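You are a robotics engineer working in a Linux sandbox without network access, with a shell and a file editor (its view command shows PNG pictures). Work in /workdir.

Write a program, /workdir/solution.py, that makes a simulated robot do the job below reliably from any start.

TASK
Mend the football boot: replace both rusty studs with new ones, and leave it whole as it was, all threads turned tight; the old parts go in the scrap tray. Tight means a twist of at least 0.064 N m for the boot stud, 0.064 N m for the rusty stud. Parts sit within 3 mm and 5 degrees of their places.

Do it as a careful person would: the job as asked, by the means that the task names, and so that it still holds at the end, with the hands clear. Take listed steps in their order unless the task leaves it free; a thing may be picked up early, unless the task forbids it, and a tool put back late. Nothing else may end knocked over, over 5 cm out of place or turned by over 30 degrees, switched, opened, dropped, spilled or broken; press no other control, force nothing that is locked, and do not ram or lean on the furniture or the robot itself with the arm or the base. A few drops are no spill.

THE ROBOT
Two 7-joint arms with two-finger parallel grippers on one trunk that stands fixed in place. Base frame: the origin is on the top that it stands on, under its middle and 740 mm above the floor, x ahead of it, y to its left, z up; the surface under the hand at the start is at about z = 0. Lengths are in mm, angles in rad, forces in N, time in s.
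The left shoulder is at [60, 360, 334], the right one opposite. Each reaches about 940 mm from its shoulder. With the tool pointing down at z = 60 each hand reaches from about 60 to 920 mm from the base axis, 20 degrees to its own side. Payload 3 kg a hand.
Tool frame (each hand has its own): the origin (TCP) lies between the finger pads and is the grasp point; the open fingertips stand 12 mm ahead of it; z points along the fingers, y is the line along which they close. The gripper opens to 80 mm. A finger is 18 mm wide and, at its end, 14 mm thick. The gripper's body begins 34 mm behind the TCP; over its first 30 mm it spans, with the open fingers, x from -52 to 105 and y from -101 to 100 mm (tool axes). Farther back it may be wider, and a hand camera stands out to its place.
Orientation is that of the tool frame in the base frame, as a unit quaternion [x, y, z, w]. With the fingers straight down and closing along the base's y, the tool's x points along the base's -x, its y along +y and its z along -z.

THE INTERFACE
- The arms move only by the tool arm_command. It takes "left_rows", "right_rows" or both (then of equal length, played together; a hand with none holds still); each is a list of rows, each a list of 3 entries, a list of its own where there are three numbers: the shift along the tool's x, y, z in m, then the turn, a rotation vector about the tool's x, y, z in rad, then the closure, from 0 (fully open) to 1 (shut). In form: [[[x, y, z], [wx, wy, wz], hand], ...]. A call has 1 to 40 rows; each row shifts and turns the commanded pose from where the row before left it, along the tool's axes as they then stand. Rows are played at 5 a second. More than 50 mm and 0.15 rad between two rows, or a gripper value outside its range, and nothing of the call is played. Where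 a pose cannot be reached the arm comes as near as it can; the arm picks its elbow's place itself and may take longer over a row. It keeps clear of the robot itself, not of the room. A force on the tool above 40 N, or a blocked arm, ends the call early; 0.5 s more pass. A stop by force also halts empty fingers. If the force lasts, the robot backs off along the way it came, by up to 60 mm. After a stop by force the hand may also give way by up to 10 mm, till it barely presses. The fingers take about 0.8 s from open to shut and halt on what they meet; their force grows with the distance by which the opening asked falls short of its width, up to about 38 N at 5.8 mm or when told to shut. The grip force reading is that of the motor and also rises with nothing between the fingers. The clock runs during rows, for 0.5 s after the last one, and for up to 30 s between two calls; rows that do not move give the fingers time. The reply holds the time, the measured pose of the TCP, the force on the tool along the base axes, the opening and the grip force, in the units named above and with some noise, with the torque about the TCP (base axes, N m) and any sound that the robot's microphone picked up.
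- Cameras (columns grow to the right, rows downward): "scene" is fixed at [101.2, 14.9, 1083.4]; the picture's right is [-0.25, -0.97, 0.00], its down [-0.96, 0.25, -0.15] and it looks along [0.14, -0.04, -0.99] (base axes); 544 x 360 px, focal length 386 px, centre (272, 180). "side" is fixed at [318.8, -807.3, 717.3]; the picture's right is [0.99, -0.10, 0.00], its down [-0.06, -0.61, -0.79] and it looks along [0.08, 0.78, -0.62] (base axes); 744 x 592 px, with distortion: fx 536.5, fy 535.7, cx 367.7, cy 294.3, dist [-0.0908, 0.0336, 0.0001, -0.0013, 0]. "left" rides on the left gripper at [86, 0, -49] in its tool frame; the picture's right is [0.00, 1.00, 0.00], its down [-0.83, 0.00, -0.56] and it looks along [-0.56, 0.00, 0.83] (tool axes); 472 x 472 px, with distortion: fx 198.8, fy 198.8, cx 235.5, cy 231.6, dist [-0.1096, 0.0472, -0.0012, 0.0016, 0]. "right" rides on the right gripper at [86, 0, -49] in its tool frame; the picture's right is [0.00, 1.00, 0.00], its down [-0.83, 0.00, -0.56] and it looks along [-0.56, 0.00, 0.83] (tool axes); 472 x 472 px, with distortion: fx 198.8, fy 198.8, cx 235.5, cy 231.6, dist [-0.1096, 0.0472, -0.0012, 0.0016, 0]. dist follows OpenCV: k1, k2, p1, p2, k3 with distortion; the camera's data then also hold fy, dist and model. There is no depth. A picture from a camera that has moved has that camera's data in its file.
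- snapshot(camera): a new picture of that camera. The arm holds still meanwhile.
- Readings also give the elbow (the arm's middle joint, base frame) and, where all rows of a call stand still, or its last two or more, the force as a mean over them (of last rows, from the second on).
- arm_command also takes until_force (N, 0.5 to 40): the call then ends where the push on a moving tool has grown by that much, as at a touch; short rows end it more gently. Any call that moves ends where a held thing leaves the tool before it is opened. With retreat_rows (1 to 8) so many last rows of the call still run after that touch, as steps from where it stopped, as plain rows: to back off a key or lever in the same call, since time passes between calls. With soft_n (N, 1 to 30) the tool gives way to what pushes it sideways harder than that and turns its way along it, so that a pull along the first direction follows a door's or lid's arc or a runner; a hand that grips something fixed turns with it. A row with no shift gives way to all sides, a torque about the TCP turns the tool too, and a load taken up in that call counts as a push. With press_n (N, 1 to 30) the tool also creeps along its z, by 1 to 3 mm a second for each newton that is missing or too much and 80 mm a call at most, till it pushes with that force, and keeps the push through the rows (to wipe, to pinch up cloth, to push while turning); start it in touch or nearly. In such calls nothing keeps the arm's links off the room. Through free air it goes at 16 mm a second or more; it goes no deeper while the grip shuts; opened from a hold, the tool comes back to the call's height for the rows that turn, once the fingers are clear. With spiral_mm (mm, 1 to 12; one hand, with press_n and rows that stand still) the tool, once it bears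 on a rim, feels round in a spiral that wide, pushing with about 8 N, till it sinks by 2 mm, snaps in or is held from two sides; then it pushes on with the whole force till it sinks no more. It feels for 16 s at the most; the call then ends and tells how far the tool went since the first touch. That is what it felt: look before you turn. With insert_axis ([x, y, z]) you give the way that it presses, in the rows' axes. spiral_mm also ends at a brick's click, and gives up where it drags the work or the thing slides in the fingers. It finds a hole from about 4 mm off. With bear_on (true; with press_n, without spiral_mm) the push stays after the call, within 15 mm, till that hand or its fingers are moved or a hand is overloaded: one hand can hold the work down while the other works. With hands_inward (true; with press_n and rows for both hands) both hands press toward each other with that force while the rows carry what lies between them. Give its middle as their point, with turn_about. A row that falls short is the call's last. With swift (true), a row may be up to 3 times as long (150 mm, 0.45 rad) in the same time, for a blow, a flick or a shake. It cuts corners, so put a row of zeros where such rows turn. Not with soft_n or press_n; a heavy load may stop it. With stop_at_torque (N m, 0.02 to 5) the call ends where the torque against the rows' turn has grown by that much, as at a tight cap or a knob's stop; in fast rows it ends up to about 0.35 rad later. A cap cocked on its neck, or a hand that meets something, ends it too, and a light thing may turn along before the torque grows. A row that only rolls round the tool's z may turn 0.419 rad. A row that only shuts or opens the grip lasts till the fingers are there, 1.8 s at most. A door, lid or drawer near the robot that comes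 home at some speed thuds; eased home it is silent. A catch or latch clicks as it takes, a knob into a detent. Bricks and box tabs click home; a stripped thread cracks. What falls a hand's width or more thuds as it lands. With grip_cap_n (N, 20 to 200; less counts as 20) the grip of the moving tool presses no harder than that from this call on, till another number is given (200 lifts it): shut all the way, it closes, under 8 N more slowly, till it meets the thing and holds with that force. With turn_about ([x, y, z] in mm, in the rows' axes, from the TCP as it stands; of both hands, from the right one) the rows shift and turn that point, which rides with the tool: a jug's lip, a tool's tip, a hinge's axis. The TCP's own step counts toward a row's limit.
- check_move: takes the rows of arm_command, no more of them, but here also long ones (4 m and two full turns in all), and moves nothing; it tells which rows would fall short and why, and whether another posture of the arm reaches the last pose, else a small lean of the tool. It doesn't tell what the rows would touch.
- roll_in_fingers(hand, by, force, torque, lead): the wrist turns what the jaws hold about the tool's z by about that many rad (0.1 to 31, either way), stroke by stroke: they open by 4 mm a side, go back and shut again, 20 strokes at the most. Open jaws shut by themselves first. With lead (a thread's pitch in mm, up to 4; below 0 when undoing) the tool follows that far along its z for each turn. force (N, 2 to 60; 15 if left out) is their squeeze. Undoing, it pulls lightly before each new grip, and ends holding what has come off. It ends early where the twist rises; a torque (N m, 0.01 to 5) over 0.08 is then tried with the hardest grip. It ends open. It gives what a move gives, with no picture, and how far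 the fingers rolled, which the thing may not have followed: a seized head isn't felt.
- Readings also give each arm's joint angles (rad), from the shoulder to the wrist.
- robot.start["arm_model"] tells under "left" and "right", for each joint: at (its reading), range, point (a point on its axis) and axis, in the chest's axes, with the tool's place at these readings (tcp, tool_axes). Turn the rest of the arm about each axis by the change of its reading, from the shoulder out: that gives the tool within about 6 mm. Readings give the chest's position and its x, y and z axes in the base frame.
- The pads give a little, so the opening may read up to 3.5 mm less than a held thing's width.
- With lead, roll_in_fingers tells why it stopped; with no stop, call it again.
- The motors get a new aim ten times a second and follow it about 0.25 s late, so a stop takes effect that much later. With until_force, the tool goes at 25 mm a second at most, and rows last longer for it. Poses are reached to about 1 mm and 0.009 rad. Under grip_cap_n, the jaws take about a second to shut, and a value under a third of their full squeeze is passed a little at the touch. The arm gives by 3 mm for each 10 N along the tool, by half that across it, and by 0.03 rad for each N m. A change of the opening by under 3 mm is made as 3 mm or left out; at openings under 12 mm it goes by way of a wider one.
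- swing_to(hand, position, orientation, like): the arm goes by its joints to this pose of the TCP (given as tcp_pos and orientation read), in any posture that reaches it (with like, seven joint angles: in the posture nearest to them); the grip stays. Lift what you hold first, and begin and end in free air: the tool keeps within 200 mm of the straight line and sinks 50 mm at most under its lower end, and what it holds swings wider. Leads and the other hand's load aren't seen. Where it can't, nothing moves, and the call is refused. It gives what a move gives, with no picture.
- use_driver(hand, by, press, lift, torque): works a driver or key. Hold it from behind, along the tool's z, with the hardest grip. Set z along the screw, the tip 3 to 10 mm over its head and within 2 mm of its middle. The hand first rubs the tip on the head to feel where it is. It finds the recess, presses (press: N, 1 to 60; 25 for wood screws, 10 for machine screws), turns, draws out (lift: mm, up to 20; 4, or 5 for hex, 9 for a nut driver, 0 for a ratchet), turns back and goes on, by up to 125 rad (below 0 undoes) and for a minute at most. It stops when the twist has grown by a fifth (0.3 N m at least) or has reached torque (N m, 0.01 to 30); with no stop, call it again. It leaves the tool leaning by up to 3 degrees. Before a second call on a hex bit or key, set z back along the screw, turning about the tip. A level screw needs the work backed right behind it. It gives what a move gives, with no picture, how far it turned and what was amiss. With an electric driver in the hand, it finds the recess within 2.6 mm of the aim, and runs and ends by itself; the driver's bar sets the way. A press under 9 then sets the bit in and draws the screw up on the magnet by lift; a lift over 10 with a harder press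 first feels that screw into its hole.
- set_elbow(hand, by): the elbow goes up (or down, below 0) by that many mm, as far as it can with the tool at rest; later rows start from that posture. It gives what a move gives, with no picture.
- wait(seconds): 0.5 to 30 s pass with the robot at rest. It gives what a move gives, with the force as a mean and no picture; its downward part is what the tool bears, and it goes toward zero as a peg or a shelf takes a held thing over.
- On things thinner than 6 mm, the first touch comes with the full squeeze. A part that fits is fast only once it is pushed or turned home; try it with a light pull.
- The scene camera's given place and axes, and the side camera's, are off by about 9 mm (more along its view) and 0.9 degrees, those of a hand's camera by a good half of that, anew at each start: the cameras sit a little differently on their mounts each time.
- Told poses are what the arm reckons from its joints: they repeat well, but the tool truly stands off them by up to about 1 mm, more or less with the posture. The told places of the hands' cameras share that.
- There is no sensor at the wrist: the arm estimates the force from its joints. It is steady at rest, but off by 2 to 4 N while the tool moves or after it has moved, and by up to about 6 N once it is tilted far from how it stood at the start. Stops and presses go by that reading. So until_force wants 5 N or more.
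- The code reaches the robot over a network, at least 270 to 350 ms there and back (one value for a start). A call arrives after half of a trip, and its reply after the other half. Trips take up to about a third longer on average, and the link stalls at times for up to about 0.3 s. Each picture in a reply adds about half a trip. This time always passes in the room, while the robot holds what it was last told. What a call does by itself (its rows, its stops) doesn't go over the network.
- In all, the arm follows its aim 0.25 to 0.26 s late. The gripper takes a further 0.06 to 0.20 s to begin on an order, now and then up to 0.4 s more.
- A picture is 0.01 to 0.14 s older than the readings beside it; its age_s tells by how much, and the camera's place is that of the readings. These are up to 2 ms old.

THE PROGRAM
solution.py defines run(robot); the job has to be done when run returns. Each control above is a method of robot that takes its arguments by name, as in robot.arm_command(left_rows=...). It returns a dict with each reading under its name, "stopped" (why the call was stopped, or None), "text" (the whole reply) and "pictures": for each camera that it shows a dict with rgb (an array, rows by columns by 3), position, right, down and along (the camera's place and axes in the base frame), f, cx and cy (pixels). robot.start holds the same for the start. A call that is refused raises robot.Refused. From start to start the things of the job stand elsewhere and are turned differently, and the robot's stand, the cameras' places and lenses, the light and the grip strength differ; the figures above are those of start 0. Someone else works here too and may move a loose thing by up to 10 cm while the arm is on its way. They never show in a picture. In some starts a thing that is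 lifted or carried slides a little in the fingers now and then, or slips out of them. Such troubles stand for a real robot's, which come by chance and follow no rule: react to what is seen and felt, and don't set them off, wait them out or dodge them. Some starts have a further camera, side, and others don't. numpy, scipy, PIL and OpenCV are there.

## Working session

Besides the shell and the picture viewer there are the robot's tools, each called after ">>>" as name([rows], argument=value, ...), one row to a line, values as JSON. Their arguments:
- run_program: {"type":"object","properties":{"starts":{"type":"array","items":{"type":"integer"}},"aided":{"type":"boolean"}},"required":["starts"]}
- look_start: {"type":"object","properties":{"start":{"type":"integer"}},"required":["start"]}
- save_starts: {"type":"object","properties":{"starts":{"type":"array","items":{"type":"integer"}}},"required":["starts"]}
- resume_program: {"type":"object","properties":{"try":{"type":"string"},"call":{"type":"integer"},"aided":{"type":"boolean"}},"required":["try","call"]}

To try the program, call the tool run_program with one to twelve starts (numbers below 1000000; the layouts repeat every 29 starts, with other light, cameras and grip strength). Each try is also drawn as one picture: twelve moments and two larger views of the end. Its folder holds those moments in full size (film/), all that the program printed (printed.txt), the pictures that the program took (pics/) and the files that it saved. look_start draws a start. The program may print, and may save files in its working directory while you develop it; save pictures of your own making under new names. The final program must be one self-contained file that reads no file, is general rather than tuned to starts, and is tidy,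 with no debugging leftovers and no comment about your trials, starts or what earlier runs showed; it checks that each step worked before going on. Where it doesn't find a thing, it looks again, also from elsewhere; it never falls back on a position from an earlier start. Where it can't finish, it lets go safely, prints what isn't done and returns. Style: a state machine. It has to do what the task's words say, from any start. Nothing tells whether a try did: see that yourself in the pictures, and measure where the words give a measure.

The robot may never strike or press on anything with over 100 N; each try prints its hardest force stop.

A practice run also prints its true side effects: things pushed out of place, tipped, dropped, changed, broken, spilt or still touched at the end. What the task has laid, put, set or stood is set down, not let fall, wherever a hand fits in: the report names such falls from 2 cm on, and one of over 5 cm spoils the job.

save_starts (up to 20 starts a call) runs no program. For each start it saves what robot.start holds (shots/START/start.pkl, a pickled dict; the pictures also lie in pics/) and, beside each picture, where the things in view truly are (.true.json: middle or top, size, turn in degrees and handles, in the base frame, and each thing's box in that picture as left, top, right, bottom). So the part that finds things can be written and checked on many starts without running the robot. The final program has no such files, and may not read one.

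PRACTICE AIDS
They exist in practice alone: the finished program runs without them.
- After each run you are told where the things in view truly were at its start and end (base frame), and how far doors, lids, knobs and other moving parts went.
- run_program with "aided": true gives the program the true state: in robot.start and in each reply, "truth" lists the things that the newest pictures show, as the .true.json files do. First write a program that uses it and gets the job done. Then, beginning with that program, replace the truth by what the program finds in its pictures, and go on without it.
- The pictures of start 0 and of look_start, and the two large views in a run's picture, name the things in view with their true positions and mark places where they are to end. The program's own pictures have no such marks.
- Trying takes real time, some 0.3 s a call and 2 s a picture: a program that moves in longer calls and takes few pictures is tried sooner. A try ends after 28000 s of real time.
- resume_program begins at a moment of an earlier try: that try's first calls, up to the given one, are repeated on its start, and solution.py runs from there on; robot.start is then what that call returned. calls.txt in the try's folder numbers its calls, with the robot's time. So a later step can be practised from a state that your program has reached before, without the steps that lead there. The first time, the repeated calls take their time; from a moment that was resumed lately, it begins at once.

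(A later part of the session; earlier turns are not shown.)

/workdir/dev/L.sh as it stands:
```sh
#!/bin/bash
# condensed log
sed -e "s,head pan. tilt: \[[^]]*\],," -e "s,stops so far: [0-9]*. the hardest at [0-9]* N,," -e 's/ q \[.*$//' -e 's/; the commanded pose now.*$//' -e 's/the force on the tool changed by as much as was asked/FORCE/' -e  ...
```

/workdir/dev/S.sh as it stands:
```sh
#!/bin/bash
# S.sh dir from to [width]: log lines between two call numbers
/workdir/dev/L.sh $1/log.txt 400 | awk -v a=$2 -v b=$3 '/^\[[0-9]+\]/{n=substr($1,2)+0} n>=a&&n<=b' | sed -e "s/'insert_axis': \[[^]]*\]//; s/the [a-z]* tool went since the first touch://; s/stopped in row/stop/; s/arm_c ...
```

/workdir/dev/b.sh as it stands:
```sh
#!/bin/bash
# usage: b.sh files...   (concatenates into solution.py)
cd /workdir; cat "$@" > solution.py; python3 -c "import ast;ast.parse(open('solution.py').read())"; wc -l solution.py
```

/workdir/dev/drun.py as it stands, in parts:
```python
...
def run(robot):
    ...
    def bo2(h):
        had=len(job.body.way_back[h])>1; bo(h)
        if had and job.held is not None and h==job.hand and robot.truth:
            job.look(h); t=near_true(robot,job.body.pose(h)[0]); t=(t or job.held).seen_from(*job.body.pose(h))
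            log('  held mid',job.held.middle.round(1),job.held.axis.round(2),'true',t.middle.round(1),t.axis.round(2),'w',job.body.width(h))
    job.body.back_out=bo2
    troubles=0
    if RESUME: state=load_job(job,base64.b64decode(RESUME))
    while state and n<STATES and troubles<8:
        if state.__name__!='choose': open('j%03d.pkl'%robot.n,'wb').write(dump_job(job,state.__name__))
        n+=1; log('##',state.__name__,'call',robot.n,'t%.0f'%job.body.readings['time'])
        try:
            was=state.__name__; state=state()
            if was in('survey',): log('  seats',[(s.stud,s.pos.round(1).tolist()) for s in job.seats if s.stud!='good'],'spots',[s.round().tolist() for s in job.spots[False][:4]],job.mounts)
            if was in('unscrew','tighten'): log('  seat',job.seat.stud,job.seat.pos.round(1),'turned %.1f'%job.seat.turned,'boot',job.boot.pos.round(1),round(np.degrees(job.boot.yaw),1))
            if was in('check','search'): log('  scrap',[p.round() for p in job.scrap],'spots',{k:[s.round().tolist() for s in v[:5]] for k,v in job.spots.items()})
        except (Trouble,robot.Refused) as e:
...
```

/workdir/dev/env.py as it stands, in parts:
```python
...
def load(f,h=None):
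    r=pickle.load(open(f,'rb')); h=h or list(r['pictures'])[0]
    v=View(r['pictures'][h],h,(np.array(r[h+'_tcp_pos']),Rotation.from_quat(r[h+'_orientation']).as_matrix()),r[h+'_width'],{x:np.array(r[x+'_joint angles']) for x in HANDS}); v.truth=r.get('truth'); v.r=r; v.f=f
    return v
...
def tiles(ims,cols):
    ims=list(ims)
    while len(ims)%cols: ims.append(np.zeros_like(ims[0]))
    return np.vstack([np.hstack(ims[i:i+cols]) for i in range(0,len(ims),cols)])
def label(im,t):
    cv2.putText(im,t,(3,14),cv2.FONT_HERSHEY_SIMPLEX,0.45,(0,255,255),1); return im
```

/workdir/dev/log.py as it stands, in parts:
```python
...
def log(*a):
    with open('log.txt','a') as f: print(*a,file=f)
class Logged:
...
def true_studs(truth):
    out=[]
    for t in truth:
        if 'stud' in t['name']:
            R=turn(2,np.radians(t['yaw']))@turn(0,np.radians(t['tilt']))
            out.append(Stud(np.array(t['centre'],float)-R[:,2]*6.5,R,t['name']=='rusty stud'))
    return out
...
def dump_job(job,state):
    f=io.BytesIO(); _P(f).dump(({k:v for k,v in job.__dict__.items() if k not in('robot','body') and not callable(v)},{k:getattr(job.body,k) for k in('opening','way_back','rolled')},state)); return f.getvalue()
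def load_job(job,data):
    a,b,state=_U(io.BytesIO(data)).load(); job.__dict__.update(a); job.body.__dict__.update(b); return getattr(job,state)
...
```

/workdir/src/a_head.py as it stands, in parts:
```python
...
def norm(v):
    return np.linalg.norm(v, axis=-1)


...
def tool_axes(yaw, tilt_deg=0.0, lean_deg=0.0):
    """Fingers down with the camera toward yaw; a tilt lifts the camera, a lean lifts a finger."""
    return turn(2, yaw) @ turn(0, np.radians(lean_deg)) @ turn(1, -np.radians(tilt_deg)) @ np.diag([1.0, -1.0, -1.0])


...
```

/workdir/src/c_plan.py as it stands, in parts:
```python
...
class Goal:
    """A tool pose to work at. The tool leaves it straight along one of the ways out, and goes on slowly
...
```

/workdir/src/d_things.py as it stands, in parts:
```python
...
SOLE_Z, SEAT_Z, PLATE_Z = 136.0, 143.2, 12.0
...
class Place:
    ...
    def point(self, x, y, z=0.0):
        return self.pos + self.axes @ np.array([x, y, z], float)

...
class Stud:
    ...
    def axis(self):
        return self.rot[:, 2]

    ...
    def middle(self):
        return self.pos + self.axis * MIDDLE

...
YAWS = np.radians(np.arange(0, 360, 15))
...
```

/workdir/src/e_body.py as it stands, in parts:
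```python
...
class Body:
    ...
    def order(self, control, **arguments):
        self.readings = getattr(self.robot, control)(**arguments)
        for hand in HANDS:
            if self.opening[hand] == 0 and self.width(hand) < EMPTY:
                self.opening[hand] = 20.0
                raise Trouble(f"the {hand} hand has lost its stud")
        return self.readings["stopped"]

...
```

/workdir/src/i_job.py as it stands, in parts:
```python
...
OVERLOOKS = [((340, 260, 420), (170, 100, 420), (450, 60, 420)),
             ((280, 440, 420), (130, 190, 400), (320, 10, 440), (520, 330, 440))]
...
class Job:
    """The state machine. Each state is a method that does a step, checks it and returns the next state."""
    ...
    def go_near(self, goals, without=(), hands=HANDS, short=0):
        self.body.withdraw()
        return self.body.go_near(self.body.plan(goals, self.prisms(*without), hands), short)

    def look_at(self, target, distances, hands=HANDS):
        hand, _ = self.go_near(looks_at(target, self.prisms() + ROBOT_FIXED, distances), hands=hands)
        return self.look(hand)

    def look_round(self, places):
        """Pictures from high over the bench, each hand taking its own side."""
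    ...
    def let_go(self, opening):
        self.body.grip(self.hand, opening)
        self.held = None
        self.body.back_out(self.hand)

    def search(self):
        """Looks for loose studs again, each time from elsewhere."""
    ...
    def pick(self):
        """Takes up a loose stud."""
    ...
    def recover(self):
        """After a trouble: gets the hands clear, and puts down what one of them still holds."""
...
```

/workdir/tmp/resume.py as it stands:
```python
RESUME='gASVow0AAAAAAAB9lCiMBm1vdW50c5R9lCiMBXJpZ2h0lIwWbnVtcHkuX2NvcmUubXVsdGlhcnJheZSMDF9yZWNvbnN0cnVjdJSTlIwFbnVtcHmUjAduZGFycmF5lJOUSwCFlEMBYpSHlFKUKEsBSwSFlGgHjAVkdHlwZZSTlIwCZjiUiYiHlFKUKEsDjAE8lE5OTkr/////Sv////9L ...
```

```bash
cd /workdir && for f in runs/0{29,3[0-9],4[0-9]}_*/log.txt; do if grep -q "lost its stud\|no stud between" $f; then echo "== $f"; grep -B3 "TROUBLE.*\(lost its stud\|no stud between\)" $f | sed -e "s,head pan. tilt: \[[^]]*\],," | cut -c1-150; grep -A60 "TROUBLE.*\(lost its stud\|no stud between\)" $f | grep "fit 0\|spots" | head -3 | cut -c1-170; fi; done
```

```text
== runs/034_start58/log.txt
  seat missing [276.  -74.2 143.2] turned -39.1
## discard call 36 t232
[37] t236 swing r   -> [308.7, 108.2, 290.8] w 0.0 F [0.7, 0.7, -0.2] dq 0.09 heard: thud, thud stopped (right hand): the held thing left the tool; th
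TROUBLE the right hand has lost its stud
--
[214] t767 arm_c l 15 {'until_force': 15} -> [279.7, -80.4, 167.1] w 14.6 F [-0.4, -1.2, 0.3]  stopped in row 4 (left hand): the force on the tool cha
[215] t769 arm_c l 13 {'until_force': 15} -> [279.2, -79.6, 173.1] w 10.3 F [-3.5, 3.3, 19.2]  stopped in row 3 (left hand): the force on the tool cha
[216] t770 arm_c l 12 {'until_force': 15} -> [281.7, -76.9, 178.6] w 0.0 F [-2.0, -0.2, 1.4]  stopped in row 5 (left hand): the held thing left the to
TROUBLE the left hand has lost its stud
  fit 0.87 [ 337. -352.    8.] ax [-0.6  0.8  0. ]  err [-1.9  0.   0. ] tool [1.7 0.  1. ] ang 1
  fit 0.75 [ 305. -392.    8.] ax [-0.9  0.5  0. ]  err [-1.5 -0.9  0. ] tool [ 1.3 -0.9  0.8] ang 1
  fit 0.22 [256. 222.   8.] ax [ 1. -0.  0.] rusty err [  -9.7  114.2 -142. ] tool [  49.4 -102.6  142.6] ang 90
== runs/035_start62/log.txt
[405] t1478 arm_c l 1  -> [317.1, -400.7, 14.2] w 17.2 F [3.3, -2.1, 2.8] 
[406] t1482 arm_c l 16 {'until_force': 15} -> [314.8, -397.6, 73.5] w 17.2 F [-1.8, -3.1, 0.5] 
[407] t1488 arm_c l 27 {'until_force': 15} -> [314.0, -398.5, 55.8] w 0.0 F [0.3, -2.9, 0.4]  stopped in row 23 (left hand): the held thing left the t
TROUBLE the left hand has lost its stud
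  fit 0.00 [ 312. -401.    8.] ax [1. 0. 0.]  err [-74.9 132.1   0. ] tool [113.   77.3  65.8] ang 42
  fit 0.15 [178. 213.  20.] ax [ 0.4 -0.9  0. ]  err [ -48.4    5.1 -130. ] tool [-61.  -28.6 121.3] ang 90
  fit 0.05 [295.  35.   8.] ax [ 1.  -0.1  0. ]  err [  19.3  -46.8 -142. ] tool [-95.2 -51.2 105.1] ang 90
== runs/035_start67/log.txt
## set_down call 176 t882
[177] t884 swing r   -> [527.7, -360.1, 638.5] w 29.9 F [1.9, 0.0, 0.6] dq 0.03 q [ 0.03 -0.3  -0.02  1.65 -0.01  1.6  -0.78]
[178] t886 swing l   -> [514.6, 69.0, 332.4] w 0.0 F [2.8, 4.6, 3.4] dq 0.18 heard: thud stopped (left hand): the held thing left the tool; the comman
TROUBLE the left hand has lost its stud
--
[438] t1944 swing l   -> [568.2, 244.2, 469.0] w 15.1 F [-0.7, 0.5, 1.7] dq 0.11 stops so far: 1, the hardest at 65 N q [ 0.36  0.01 -0.16  1.67  0.06
[439] t1947 swing l   -> [439.5, 439.2, 76.3] w 15.0 F [1.3, 1.4, 2.5] dq 0.00 stops so far: 1, the hardest at 65 N q [-0.3   0.17  0.08  2.64  0.19  
[441] t1951 arm_c l 12 {'until_force': 10} -> [440.4, 439.9, 29.1] w 0.0 F [-0.7, -1.1, 2.1]  stops so far: 1, the hardest at 65 N stopped in row 12 (
TROUBLE the left hand has lost its stud
--
## insert call 508 t2069
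[509] t2073 swing l   -> [650.4, 266.5, 371.9] w 17.0 F [-0.9, 0.8, 1.1] dq 0.08 stops so far: 1, the hardest at 65 N q [-0.24  0.02  0.4   2.   -0.01
[510] t2075 swing l   -> [579.2, 81.7, 303.6] w 0.0 F [-4.8, -6.8, -1.7] dq 0.52 heard: thud stops so far: 1, the hardest at 65 N stopped (left hand):
TROUBLE the left hand has lost its stud
--
[584] t2260 arm_c l 40 {'until_force': 15} -> [675.3, 352.5, 151.4] w 23.6 F [-0.3, -2.6, 0.1]  stops so far: 1, the hardest at 65 N
[585] t2263 arm_c l 9 {'until_force': 15} -> [675.2, 352.5, 188.0] w 23.6 F [-0.2, -2.5, -0.9]  stops so far: 1, the hardest at 65 N
[586] t2268 arm_c l 40 {'until_force': 15} -> [689.5, 338.3, 94.6] w 0.0 F [-0.2, -2.5, 0.0]  stops so far: 1, the hardest at 65 N stopped in row 20 (
TROUBLE the left hand has lost its stud
--
  held mid [-2.2  0.   7.2] [ 0.98  0.   -0.21] true [-0.5  0.1  6.7] [-0.98  0.01  0.2 ] w 17.2
## insert call 684 t2480
[685] t2483 swing l   -> [536.1, 450.1, 184.0] w 0.0 F [2.0, 0.6, 7.2] dq 0.62 heard: thud stops so far: 1, the hardest at 65 N stopped (left hand): t
TROUBLE the left hand has lost its stud
  fit 0.26 [ 292. -229.   28.] ax [ 0.  0. -1.]  err [  75.7 -154.6 -121.5] tool [-209.4  -11.9   19.9] ang 0
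  fit 0.46 [293. 118.  20.] ax [ 0.4 -0.9  0. ]  err [-62.5 -52.7  12. ] tool [ 75.6 -14.5  29.9] ang 72
  fit 0.42 [292. -61.   8.] ax [-1.  -0.2  0. ]  err [132.9 -18.6   0. ] tool [-93.5 -18.7 -94.4] ang 67
== runs/035_start71/log.txt
  held mid [-2.8  0.   6.9] [ 0.98 -0.   -0.21] true [-2.8 -0.2  6.5] [ 0.98 -0.01 -0.21] w 15.0
## set_down call 219 t886
[220] t890 swing l   -> [390.5, 54.8, 245.1] w 0.0 F [-0.1, 0.8, -1.7] dq 0.03 heard: thud stops so far: 1, the hardest at 40 N stopped (left hand): t
TROUBLE the left hand has lost its stud
  fit 0.13 [294. 119.  20.] ax [-1.   0.2  0. ]  err [  27.7   11.  -130. ] tool [-108.4  -18.3   75.5] ang 90
  fit 0.21 [ 368. -309.   28.] ax [ 0.  0. -1.]  err [ 151.7 -235.3 -121.5] tool [ -72.2 -280.    97.4] ang 0
  fit 0.06 [295. -55.   8.] ax [1. 0. 0.]  err [  19.4  -36.6 -142. ] tool [-113.6  -36.6   87.4] ang 90
== runs/035_start74/log.txt
[52] t329 arm_c r 15 {'until_force': 15} -> [224.3, 75.7, 167.0] w 14.8 F [0.0, -4.8, 2.6]  stopped in row 5 (right hand): the force on the tool chang
[53] t330 arm_c r 12 {'until_force': 15} -> [224.2, 76.2, 172.0] w 11.8 F [1.8, -9.1, 11.6]  stopped in row 3 (right hand): the force on the tool chan
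[54] t332 arm_c r 11 {'until_force': 15} -> [223.3, 76.9, 179.2] w 0.0 F [2.8, -2.9, 3.3]  stopped in row 4 (right hand): the force on the tool change
TROUBLE the right hand has lost its stud
== runs/036_start60/log.txt
## insert call 251 t1285
[252] t1287 swing r   -> [551.6, -317.7, 596.1] w 36.2 F [1.6, -1.3, 0.5] dq 0.05 q [-0.7  -0.28  0.71  1.65 -0.02  1.6  -0.77]
[253] t1289 swing l   -> [530.3, 21.7, 306.4] w 0.0 F [0.2, -1.2, 0.3] dq 0.08 heard: thud, thud, thud stopped (left hand): the held thing left the to
TROUBLE the left hand has lost its stud
  fit 0.02 [ 199. -492.    8.] ax [-1.  0.  0.]  err [ 188.1 -564.9    0. ] tool [ 226.9 -446.   322.5] ang 33
  scrap [array([370., 423.,   0.]), array([379., 395.,   0.])] spots {True: [[416.0, 471.0, 8.0]], False: [[10.0, 70.0, 8.0]]}
  fit 0.83 [10. 73.  8.] ax [ 0.8 -0.6  0. ]  err [-0.7 -0.   0. ] tool [0.5 0.3 0.3] ang 3
== runs/036_start63/log.txt
  held mid [2.6 0.  6. ] [ 0.35 -0.93 -0.09] true [ 1.9 -0.2  6.3] [ 0.38 -0.92 -0.05] w 23.9
## set_down call 115 t691
[116] t694 swing l   -> [304.4, -209.5, 169.9] w 0.0 F [1.9, 1.2, 0.5] dq 0.79 heard: thud stopped (left hand): the held thing left the tool; the comm
TROUBLE the left hand has lost its stud
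--
  before lowering: held mid [-1.1  0.  15.3] [ 0.98 -0.   -0.21] true [-1.5 -0.7 14.8] [ 0.98 -0.04 -0.18] w 14.8
[286] t1296 arm_c r 6 {'until_force': 8} -> [288.1, -82.5, 172.4] w 14.8 F [3.6, -0.8, 2.4] 
[287] t1300 arm_c r 21 {'until_force': 6} -> [292.4, -84.0, 160.6] w 0.0 F [11.7, -7.9, 3.9]  stopped in row 13 (right hand): the force on the tool ch
TROUBLE the right hand has lost its stud
  fit 0.42 [295. 120.  20.] ax [ 0.1 -1.   0. ]  err [  39.  -123.8    3. ] tool [  25.7 -126.8   11.1] ang 90
  fit 0.71 [413.  66.   8.] ax [0.3 0.9 0. ]  err [-0.2  0.6  0. ] tool [-0.1  0.6 -0.1] ang 16
  fit 0.62 [416.  64.   8.] ax [0.3 0.9 0. ]  err [ 3.  -0.9  0. ] tool [-3.1 -0.1  0.2] ang 16
== runs/036_start67/log.txt
## insert call 154 t752
[155] t756 swing l   -> [508.2, 501.9, 197.2] w 17.0 F [-1.1, 2.2, 2.3] dq 0.00 q [-0.53  0.18  0.29  2.17 -0.22  1.21 -0.63]
[156] t757 swing l   -> [511.6, 491.5, 241.3] w 0.0 F [1.7, -0.1, 2.9] dq 0.87 heard: thud stopped (left hand): the held thing left the tool; the comm
TROUBLE the left hand has lost its stud
--
  held mid [-4.2  0.   7.4] [-0.94 -0.01 -0.33] true [-3.6 -0.1  7.8] [ 1.   -0.05 -0.05] w 16.8
## set_down call 337 t1409
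[338] t1412 swing r   -> [489.6, 121.9, 250.6] w 0.0 F [1.4, 0.0, -0.9] dq 0.35 heard: thud, thud stopped (right hand): the held thing left the tool; 
TROUBLE the right hand has lost its stud
  fit 0.43 [294. -61.   8.] ax [-1.  -0.2  0. ]  err [135.1 -18.6   0. ] tool [-95.7 -18.4 -95.4] ang 65
  fit 0.26 [ 290. -235.   24.] ax [-0.2  1.   0. ]  err [  74.2 -160.9 -126. ] tool [-127.1 -161.1   71.8] ang 90
  fit 0.38 [173. -32.   8.] ax [ 0.4 -0.9  0. ]  err [13.9 10.5  0. ] tool [-15.1   7.1   4.9] ang 34
== runs/036_start79/log.txt
  near l #0/3 c0.8 [ 276. -274.  162.] y0 t0 o26 n5
[288] t1520 arm_c l 15 {'until_force': 8} -> [275.7, -273.8, 162.0] w 26.4 F [-0.5, 1.6, 0.3]  stops so far: 1
[289] t1524 roll_ l  {'force': 15, 'by': 25, 'lead': 0.8, 'torque': 0.17} -> [275.7, -273.8, 162.0] w 0.0 F [-0.4, 1.5, 0.4]  stops so far: 1 fingers 
TROUBLE there is no stud between the fingers
  fit 0.41 [ 294. -261.    8.] ax [-1.  -0.2  0. ]  err [-77.9 -20.3   0. ] tool [ 55.1 -20.2  55.1] ang 47
  fit 0.20 [295. -69.  20.] ax [-0.1 -1.   0. ]  err [  46.1 -109.3    3. ] tool [  12.7 -117.7    8.4] ang 90
  fit 0.40 [295. -79.  20.] ax [-0.9  0.3  0. ]  err [  45.9 -118.9    3. ] tool [  16.3 -125.8   11.9] ang 90
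```

```bash
cd /workdir && grep -n "^## \(insert\|discard\)" runs/041_start63/log.txt runs/041_start61/log.txt runs/041_start32/log.txt | cut -c1-80; cat > dev/p6.py <<'E'

def run(robot):
    robot=Logged(robot); job=Job(robot); body=job.body
    state=load_job(job,base64.b64decode(RESUME)); hand=job.hand
    target=job.boot.point(*SPOT,SOLE_Z+45)
    _,goal=job.go_near([Goal(target,tool_axes(y,0),0,30.) for y in YAWS],hands=[hand])
    job.let_go(30)
    body.order('wait',seconds=2)
    open('j%03d.pkl'%robot.n,'wb').write(dump_job(job,'search'))
    job.search()
    for x in (-70,90):
        for d in (200,260):
            job.look_at(job.boot.point(x,0,SOLE_Z),(d,))
    t=[s for s in true_studs(robot.truth) if s.middle[2]>100 and min(norm(s.middle[:2]-x.pos[:2]) for x in job.seats)>5]
    print([(s.middle,s.axis) for s in t])
    for s in t: job.look_at(s.middle,(140,))
E
res2(){ echo "RESUME='$(base64 -w0 $1)'; SPOT=$2" > tmp/resume.py; dev/b.sh src/[a-y]_*.py dev/log.py tmp/resume.py dev/p6.py; }; n=$(grep "^## insert" runs/041_start63/log.txt | head -1 | awk '{print $4}'); echo $n; res2 runs/041_start63/j$(printf %03d $n).pkl "(-70,0)"
```

```text
runs/041_start63/log.txt:49:## discard call 36 t239
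runs/041_start63/log.txt:87:## discard call 68 t486
runs/041_start63/log.txt:159:## insert call 125 t659
runs/041_start63/log.txt:198:## insert call 157 t744
runs/041_start63/log.txt:272:## insert call 217 t1082
runs/041_start61/log.txt:49:## discard call 36 t245
runs/041_start61/log.txt:89:## discard call 70 t490
runs/041_start61/log.txt:166:## insert call 131 t638
runs/041_start61/log.txt:198:## insert call 157 t712
runs/041_start61/log.txt:329:## insert call 270 t1152
runs/041_start32/log.txt:49:## discard call 36 t241
runs/041_start32/log.txt:89:## discard call 70 t486
runs/041_start32/log.txt:190:## insert call 150 t671
runs/041_start32/log.txt:222:## insert call 176 t745
runs/041_start32/log.txt:743:## insert call 667 t2233
125
1785 solution.py
```

>>> resume_program(try="runs/041_start63", call=125, aided=true)

```text
start 63: the program crashed; ended at 663 s after 1 calls; force stops 0; side effects: none; picture: runs/044_start63/film.png
truly, at the start (base frame, mm): boot stud middle [266.0, 108.0, 150.0], turned -90.0 degrees; boot stud middle [125.0, -35.0, 8.0], turned -9.0 degrees; boot stud middle [276.0, -18.0, 150.0], turned -90.0 degrees; boot stud middle [215.0, -18.0, 150.0], turned -90.0 degrees; boot stud middle [138.0, -112.0, 8.0], turned 34.0 degrees; boot stud middle [216.0, -74.0, 150.0], turned -90.0 degrees; rusty stud middle [226.0, 108.0, 150.0], turned -90.0 degrees; rusty stud middle [276.0, -74.0, 150.0], turned -90.0 degrees; scrap top [248.0, 274.0, 4.0], turned -76.0 degrees; leaflet middle [568.0, 136.0, 133.0], turned -104.0 degrees
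truly, at the end (base frame, mm): boot stud middle [266.0, 108.0, 150.0], turned -90.0 degrees; boot stud middle [125.0, -35.0, 8.0], turned -9.0 degrees; boot stud middle [276.0, -18.0, 150.0], turned -90.0 degrees; boot stud middle [215.0, -18.0, 150.0], turned -90.0 degrees; boot stud middle [141.0, -96.0, 15.0], turned 58.0 degrees; boot stud middle [216.0, -74.0, 150.0], turned -90.0 degrees; rusty stud middle [256.0, 245.0, 17.0], turned -180.0 degrees; rusty stud middle [242.0, 301.0, 17.0], turned -120.0 degrees; scrap top [248.0, 276.0, 4.0], turned -76.0 degrees; leaflet middle [568.0, 136.0, 133.0], turned -104.0 degrees; scrap tray middle [248.0, 276.0, 14.0], turned -76.0 degrees
Traceback (most recent call last):
  File "solution.py", line 1775, in run
    _,goal=job.go_near([Goal(target,tool_axes(y,0),0,30.) for y in YAWS],hands=[hand])
           ~~~~~~~~~~~^^^^^^^^^^^^^^^^^^^^^^^^^^^^^^^^^^^^^^^^^^^^^^^^^^^^^^^^^^^^^^^^
  File "solution.py", line 1309, in go_near
    return self.body.go_near(self.body.plan(goals, self.prisms(*without), hands), short)
           ~~~~~~~~~~~~~~~~~^^^^^^^^^^^^^^^^^^^^^^^^^^^^^^^^^^^^^^^^^^^^^^^^^^^^^^^^^^^^
  File "solution.py", line 865, in go_near
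    if not self.swing(Room(hand, prisms, self.q(other_hand(hand))), approach.q, opening):
           ~~~~~~~~~~^^^^^^^^^^^^^^^^^^^^^^^^^^^^^^^^^^^^^^^^^^^^^^^^^^^^^^^^^^^^^^^^^^^
  File "solution.py", line 801, in swing
    if self.order("swing_to", hand=hand, position=pos.tolist(), like=vias[0].tolist(),
       ~~~~~~~~~~^^^^^^^^^^^^^^^^^^^^^^^^^^^^^^^^^^^^^^^^^^^^^^^^^^^^^^^^^^^^^^^^^^^^^
  File "solution.py", line 707, in order
    raise Trouble(f"the {hand} hand has lost its stud")
<run_path>.Trouble: the left hand has lost its stud
```

```bash
cd /workdir && cat > dev/res2.sh <<'E'
#!/bin/bash
cd /workdir; echo "RESUME='$(base64 -w0 $1)'; SPOT=$2; STATES=${4:-90}" > tmp/resume.py; dev/b.sh src/[a-y]_*.py dev/log.py tmp/resume.py ${3:-dev/p6.py}
E
chmod +x dev/res2.sh; dev/res2.sh runs/041_start61/j131.pkl "(-55,0)"
```

```text
1785 solution.py
```

>>> resume_program(try="runs/041_start61", call=131, aided=true)

```text
start 61: the program ran to its end; ended at 697 s after 32 calls; force stops 0; side effects: none; picture: runs/045_start61/film.png
truly, at the start (base frame, mm): boot stud middle [266.0, 8.0, 150.0], turned -90.0 degrees; boot stud middle [186.0, -232.0, 8.0], turned 66.0 degrees; boot stud middle [276.0, -118.0, 150.0], turned -90.0 degrees; boot stud middle [215.0, -118.0, 150.0], turned -90.0 degrees; boot stud middle [367.0, -163.0, 8.0], turned -52.0 degrees; boot stud middle [216.0, -174.0, 150.0], turned -90.0 degrees; rusty stud middle [226.0, 8.0, 150.0], turned -90.0 degrees; rusty stud middle [276.0, -174.0, 150.0], turned -90.0 degrees; scrap top [278.0, 187.0, 4.0], turned -57.0 degrees; leaflet middle [605.0, -228.0, 133.0], turned -108.0 degrees
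truly, at the end (base frame, mm): boot stud middle [266.0, 8.0, 150.0], turned -90.0 degrees; boot stud middle [186.0, -232.0, 8.0], turned 66.0 degrees; boot stud middle [276.0, -118.0, 150.0], turned -90.0 degrees; boot stud middle [215.0, -118.0, 150.0], turned -90.0 degrees; boot stud middle [415.0, -142.0, 8.0], turned -9.0 degrees; boot stud middle [216.0, -174.0, 150.0], turned -90.0 degrees; rusty stud middle [262.0, 212.0, 17.0], turned -180.0 degrees; rusty stud middle [298.0, 150.0, 12.0], turned 118.0 degrees; scrap top [278.0, 187.0, 4.0], turned -57.0 degrees; scrap tray middle [278.0, 187.0, 14.0], turned -57.0 degrees; leaflet middle [605.0, -228.0, 133.0], turned -108.0 degrees
[]
```

```bash
cd /workdir && cat > dev/p7.py <<'E'

def run(robot):
    robot=Logged(robot); job=Job(robot); body=job.body
    state=load_job(job,base64.b64decode(RESUME)); rng=np.random.default_rng(SPOT)
    for k in range(8):
        hand=job.hand
        seat=job.seats[[0,5][k%2]]
        target=seat.pos+[*rng.normal(0,3,2),rng.uniform(25,60)]
        _,goal=job.go_near([Goal(target,tool_axes(y,-12),rng.uniform(0,.5),30.) for y in YAWS],hands=[hand])
        job.let_go(30)
        body.order('wait',seconds=2)
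        job.look_round(OVERLOOKS[0][:2]); T=[]
        for f in sorted(__import__('glob').glob('s*.pkl'))[-4:]: T+=true_studs(pickle.load(open(f,'rb'))['truth'])
        t=[s for s in T if not s.rusty and norm(s.middle-[186,-232,8])>3 and not(abs(s.middle[2]-150)<1 and s.axis[2]>.99)]
        print(k,target.round(),[(s.middle,s.axis.round(1)) for s in t[:1]])
        if not t: return
        if t[0].middle[2]>100:
            open('j%03d.pkl'%robot.n,'wb').write(dump_job(job,'search')); print('call',robot.n)
            job.search()
            for x in (-70,90):
                for d in (200,260):
                    job.look_at(job.boot.point(x,0,SOLE_Z),(d,))
            job.look_at(t[0].middle,(140,)); return
        job.loose=[]; job.spots[False]=[t[0].middle]
        for _ in range(3):
            try: job.pick()
            except Trouble as e: print(e); job.recover()
            if job.held: break
        else: return
E
dev/res2.sh runs/041_start61/j131.pkl 1 dev/p7.py
```

```text
1798 solution.py
```

>>> resume_program(try="runs/041_start61", call=131, aided=true)

```text
start 61: the program ran to its end; ended at 1047 s after 165 calls; force stops 0; side effects: none; picture: runs/046_start61/film.png
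truly, at the start (base frame, mm): boot stud middle [266.0, 8.0, 150.0], turned -90.0 degrees; boot stud middle [186.0, -232.0, 8.0], turned 66.0 degrees; boot stud middle [276.0, -118.0, 150.0], turned -90.0 degrees; boot stud middle [215.0, -118.0, 150.0], turned -90.0 degrees; boot stud middle [367.0, -163.0, 8.0], turned -52.0 degrees; boot stud middle [216.0, -174.0, 150.0], turned -90.0 degrees; rusty stud middle [226.0, 8.0, 150.0], turned -90.0 degrees; rusty stud middle [276.0, -174.0, 150.0], turned -90.0 degrees; scrap top [278.0, 187.0, 4.0], turned -57.0 degrees; leaflet middle [605.0, -228.0, 133.0], turned -108.0 degrees
truly, at the end (base frame, mm): boot stud middle [266.0, 8.0, 150.0], turned -90.0 degrees; boot stud middle [186.0, -232.0, 8.0], turned 66.0 degrees; boot stud middle [276.0, -118.0, 150.0], turned -90.0 degrees; boot stud middle [215.0, -118.0, 150.0], turned -90.0 degrees; boot stud middle [315.0, -133.0, 8.0], turned 28.0 degrees; boot stud middle [216.0, -174.0, 150.0], turned -90.0 degrees; rusty stud middle [262.0, 212.0, 17.0], turned -180.0 degrees; rusty stud middle [298.0, 150.0, 12.0], turned 118.0 degrees; scrap top [278.0, 187.0, 4.0], turned -57.0 degrees; leaflet middle [605.0, -228.0, 133.0], turned -108.0 degrees; scrap tray middle [278.0, 187.0, 14.0], turned -57.0 degrees
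0 [ 277. -171.  173.] [(array([ 325., -146.,    8.]), array([-0.9,  0.4,  0. ]))]
1 [225.   9. 202.] [(array([525.,  49.,   8.]), array([-0.7,  0.6, -0.3]))]
2 [ 274. -171.  198.] [(array([ 318., -139.,    8.]), array([-0.3, -0.9,  0. ]))]
the left hand has lost its stud
```

```bash
cd /workdir && dev/S.sh runs/046_start61 120 170 190 | grep -v "swing\| 1  ->\|snap"; dev/S.sh runs/046_start61 120 170 190 | grep  " 1  ->"
```

```text
[122] t920 r 12 u10 -> [368.5, -138.5, 63.0] w 30.4 F [0.3, -0.9, -0.7] 
[124] t923 r 11 u15 -> [367.8, -139.9, 98.0] w 30.4 F [-0.8, -1.7, -0.8] 
[131] t950 l 38 u10 -> [340.4, -150.6, 28.3] w 49.0 F [-0.1, 0.2, 2.3] 
[133] t960 l 38 u15 -> [345.2, -151.7, 147.3] w 49.0 F [-0.8, -1.4, 2.5] 
[139] t973 r 11 u10 -> [369.6, -138.4, 63.0] w 30.4 F [-0.7, -0.5, 0.3] 
[141] t977 r 11 u15 -> [369.3, -139.6, 99.1] w 30.4 F [0.5, -1.7, -1.4] 
[148] t1006 l 40 u10 -> [338.6, -150.4, 28.7] w 46.0 F [-1.2, 0.0, 1.7] 
[149] t1007 l 1 u10 -> [339.6, -148.4, 28.7] w 46.0 F [-1.0, 0.3, 1.1] 
[151] t1011 l 15 u8 -> [322.2, -144.7, 18.6] w 45.8 F [5.6, -1.4, 2.6] 
[152] t1012 l 2 u8 -> [322.2, -144.7, 18.5] w 45.8 F [8.5, -4.4, 5.3] 
[154] t1016 l 40 u15 -> [331.9, -145.6, 24.1] w 0.0 F [0.8, -3.2, 1.0]  stop 6: FORCE
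[156] t1026 l 40 u15 -> [345.4, -148.6, 137.6] w 26.0 F [0.1, -0.5, -0.3] 
[157] t1028 l 3 u15 -> [345.3, -148.7, 146.0] w 26.0 F [-0.5, 0.1, 1.9] 
[163] t1042 r 12 u10 -> [368.8, -138.5, 62.4] w 30.4 F [0.5, -0.4, -1.2] 
[165] t1046 r 12 u15 -> [369.9, -139.2, 99.1] w 30.4 F [-0.4, -0.7, -0.2] 
[127] t936 l 1  -> [527.8, 360.4, 638.1] w 49.0 F [0.5, -2.1, 1.3] 
[144] t991 l 1  -> [528.4, 360.2, 637.8] w 46.0 F [-0.9, -1.3, 0.5] 
[153] t1014 l 1  -> [322.0, -147.4, 22.6] w 16.0 F [7.4, -5.1, 15.7] 
[155] t1018 l 1  -> [331.9, -145.5, 24.1] w 26.0 F [-1.4, -0.7, 0.4] 
```

```bash
cd /workdir && grep -A45 "^\[120\]" runs/046_start61/log.txt | grep -v "^\[" | cut -c1-170; python3 - <<'E'
exec(open('/workdir/dev/env.py').read())
ims=[]
import glob
fs=sorted(glob.glob('runs/046_start61/s1[2-6]*.pkl'))
for f in fs:
    v=load(f); 
    im=cv2.resize(np.ascontiguousarray(v.picture['rgb'][:,:,::-1]),(400,400)); ims.append(label(im,f[-8:]))
    print(f,[(t['centre'],t['yaw'],t['tilt']) for t in v.truth if 'stud' in t['name'] and norm(np.array(t['centre'])-[318,-139,8])<30])
cv2.imwrite('tmp/o.png',tiles(ims,3))
E
```

```text
runs/046_start61/s123.pkl [([318.0, -139.0, 8.0], -20.0, 90)]
runs/046_start61/s132.pkl [([318.0, -139.0, 8.0], -20.0, 90)]
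runs/046_start61/s140.pkl [([318.0, -139.0, 8.0], -20.0, 90)]
runs/046_start61/s150.pkl [([318.0, -139.0, 8.0], -20.0, 90)]
runs/046_start61/s164.pkl [([315.0, -133.0, 8.0], 28.0, 107)]
```

View /workdir/tmp/o.png

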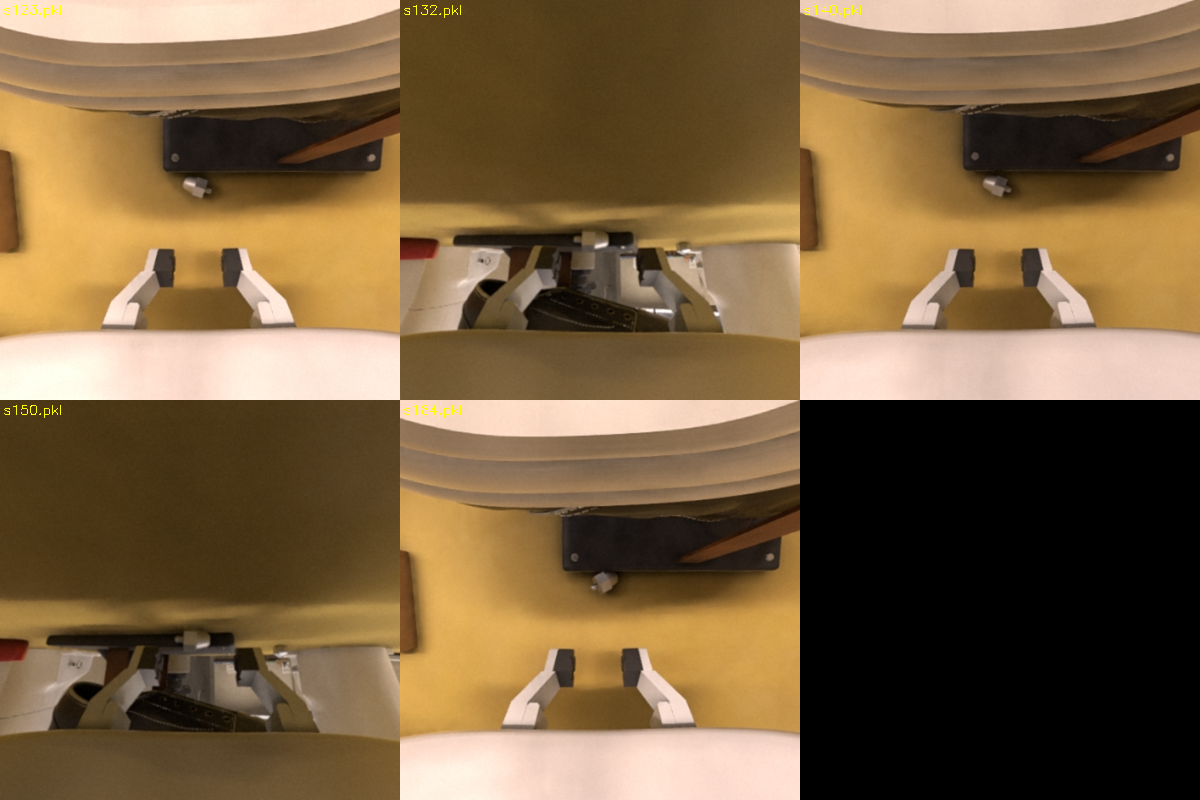

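```bash
cd /workdir && sed -i 's/troubles<8/troubles<12/' dev/drun.py && dev/b.sh src/[a-y]_*.py dev/log.py dev/drun.py
```

```text
1821 solution.py
```

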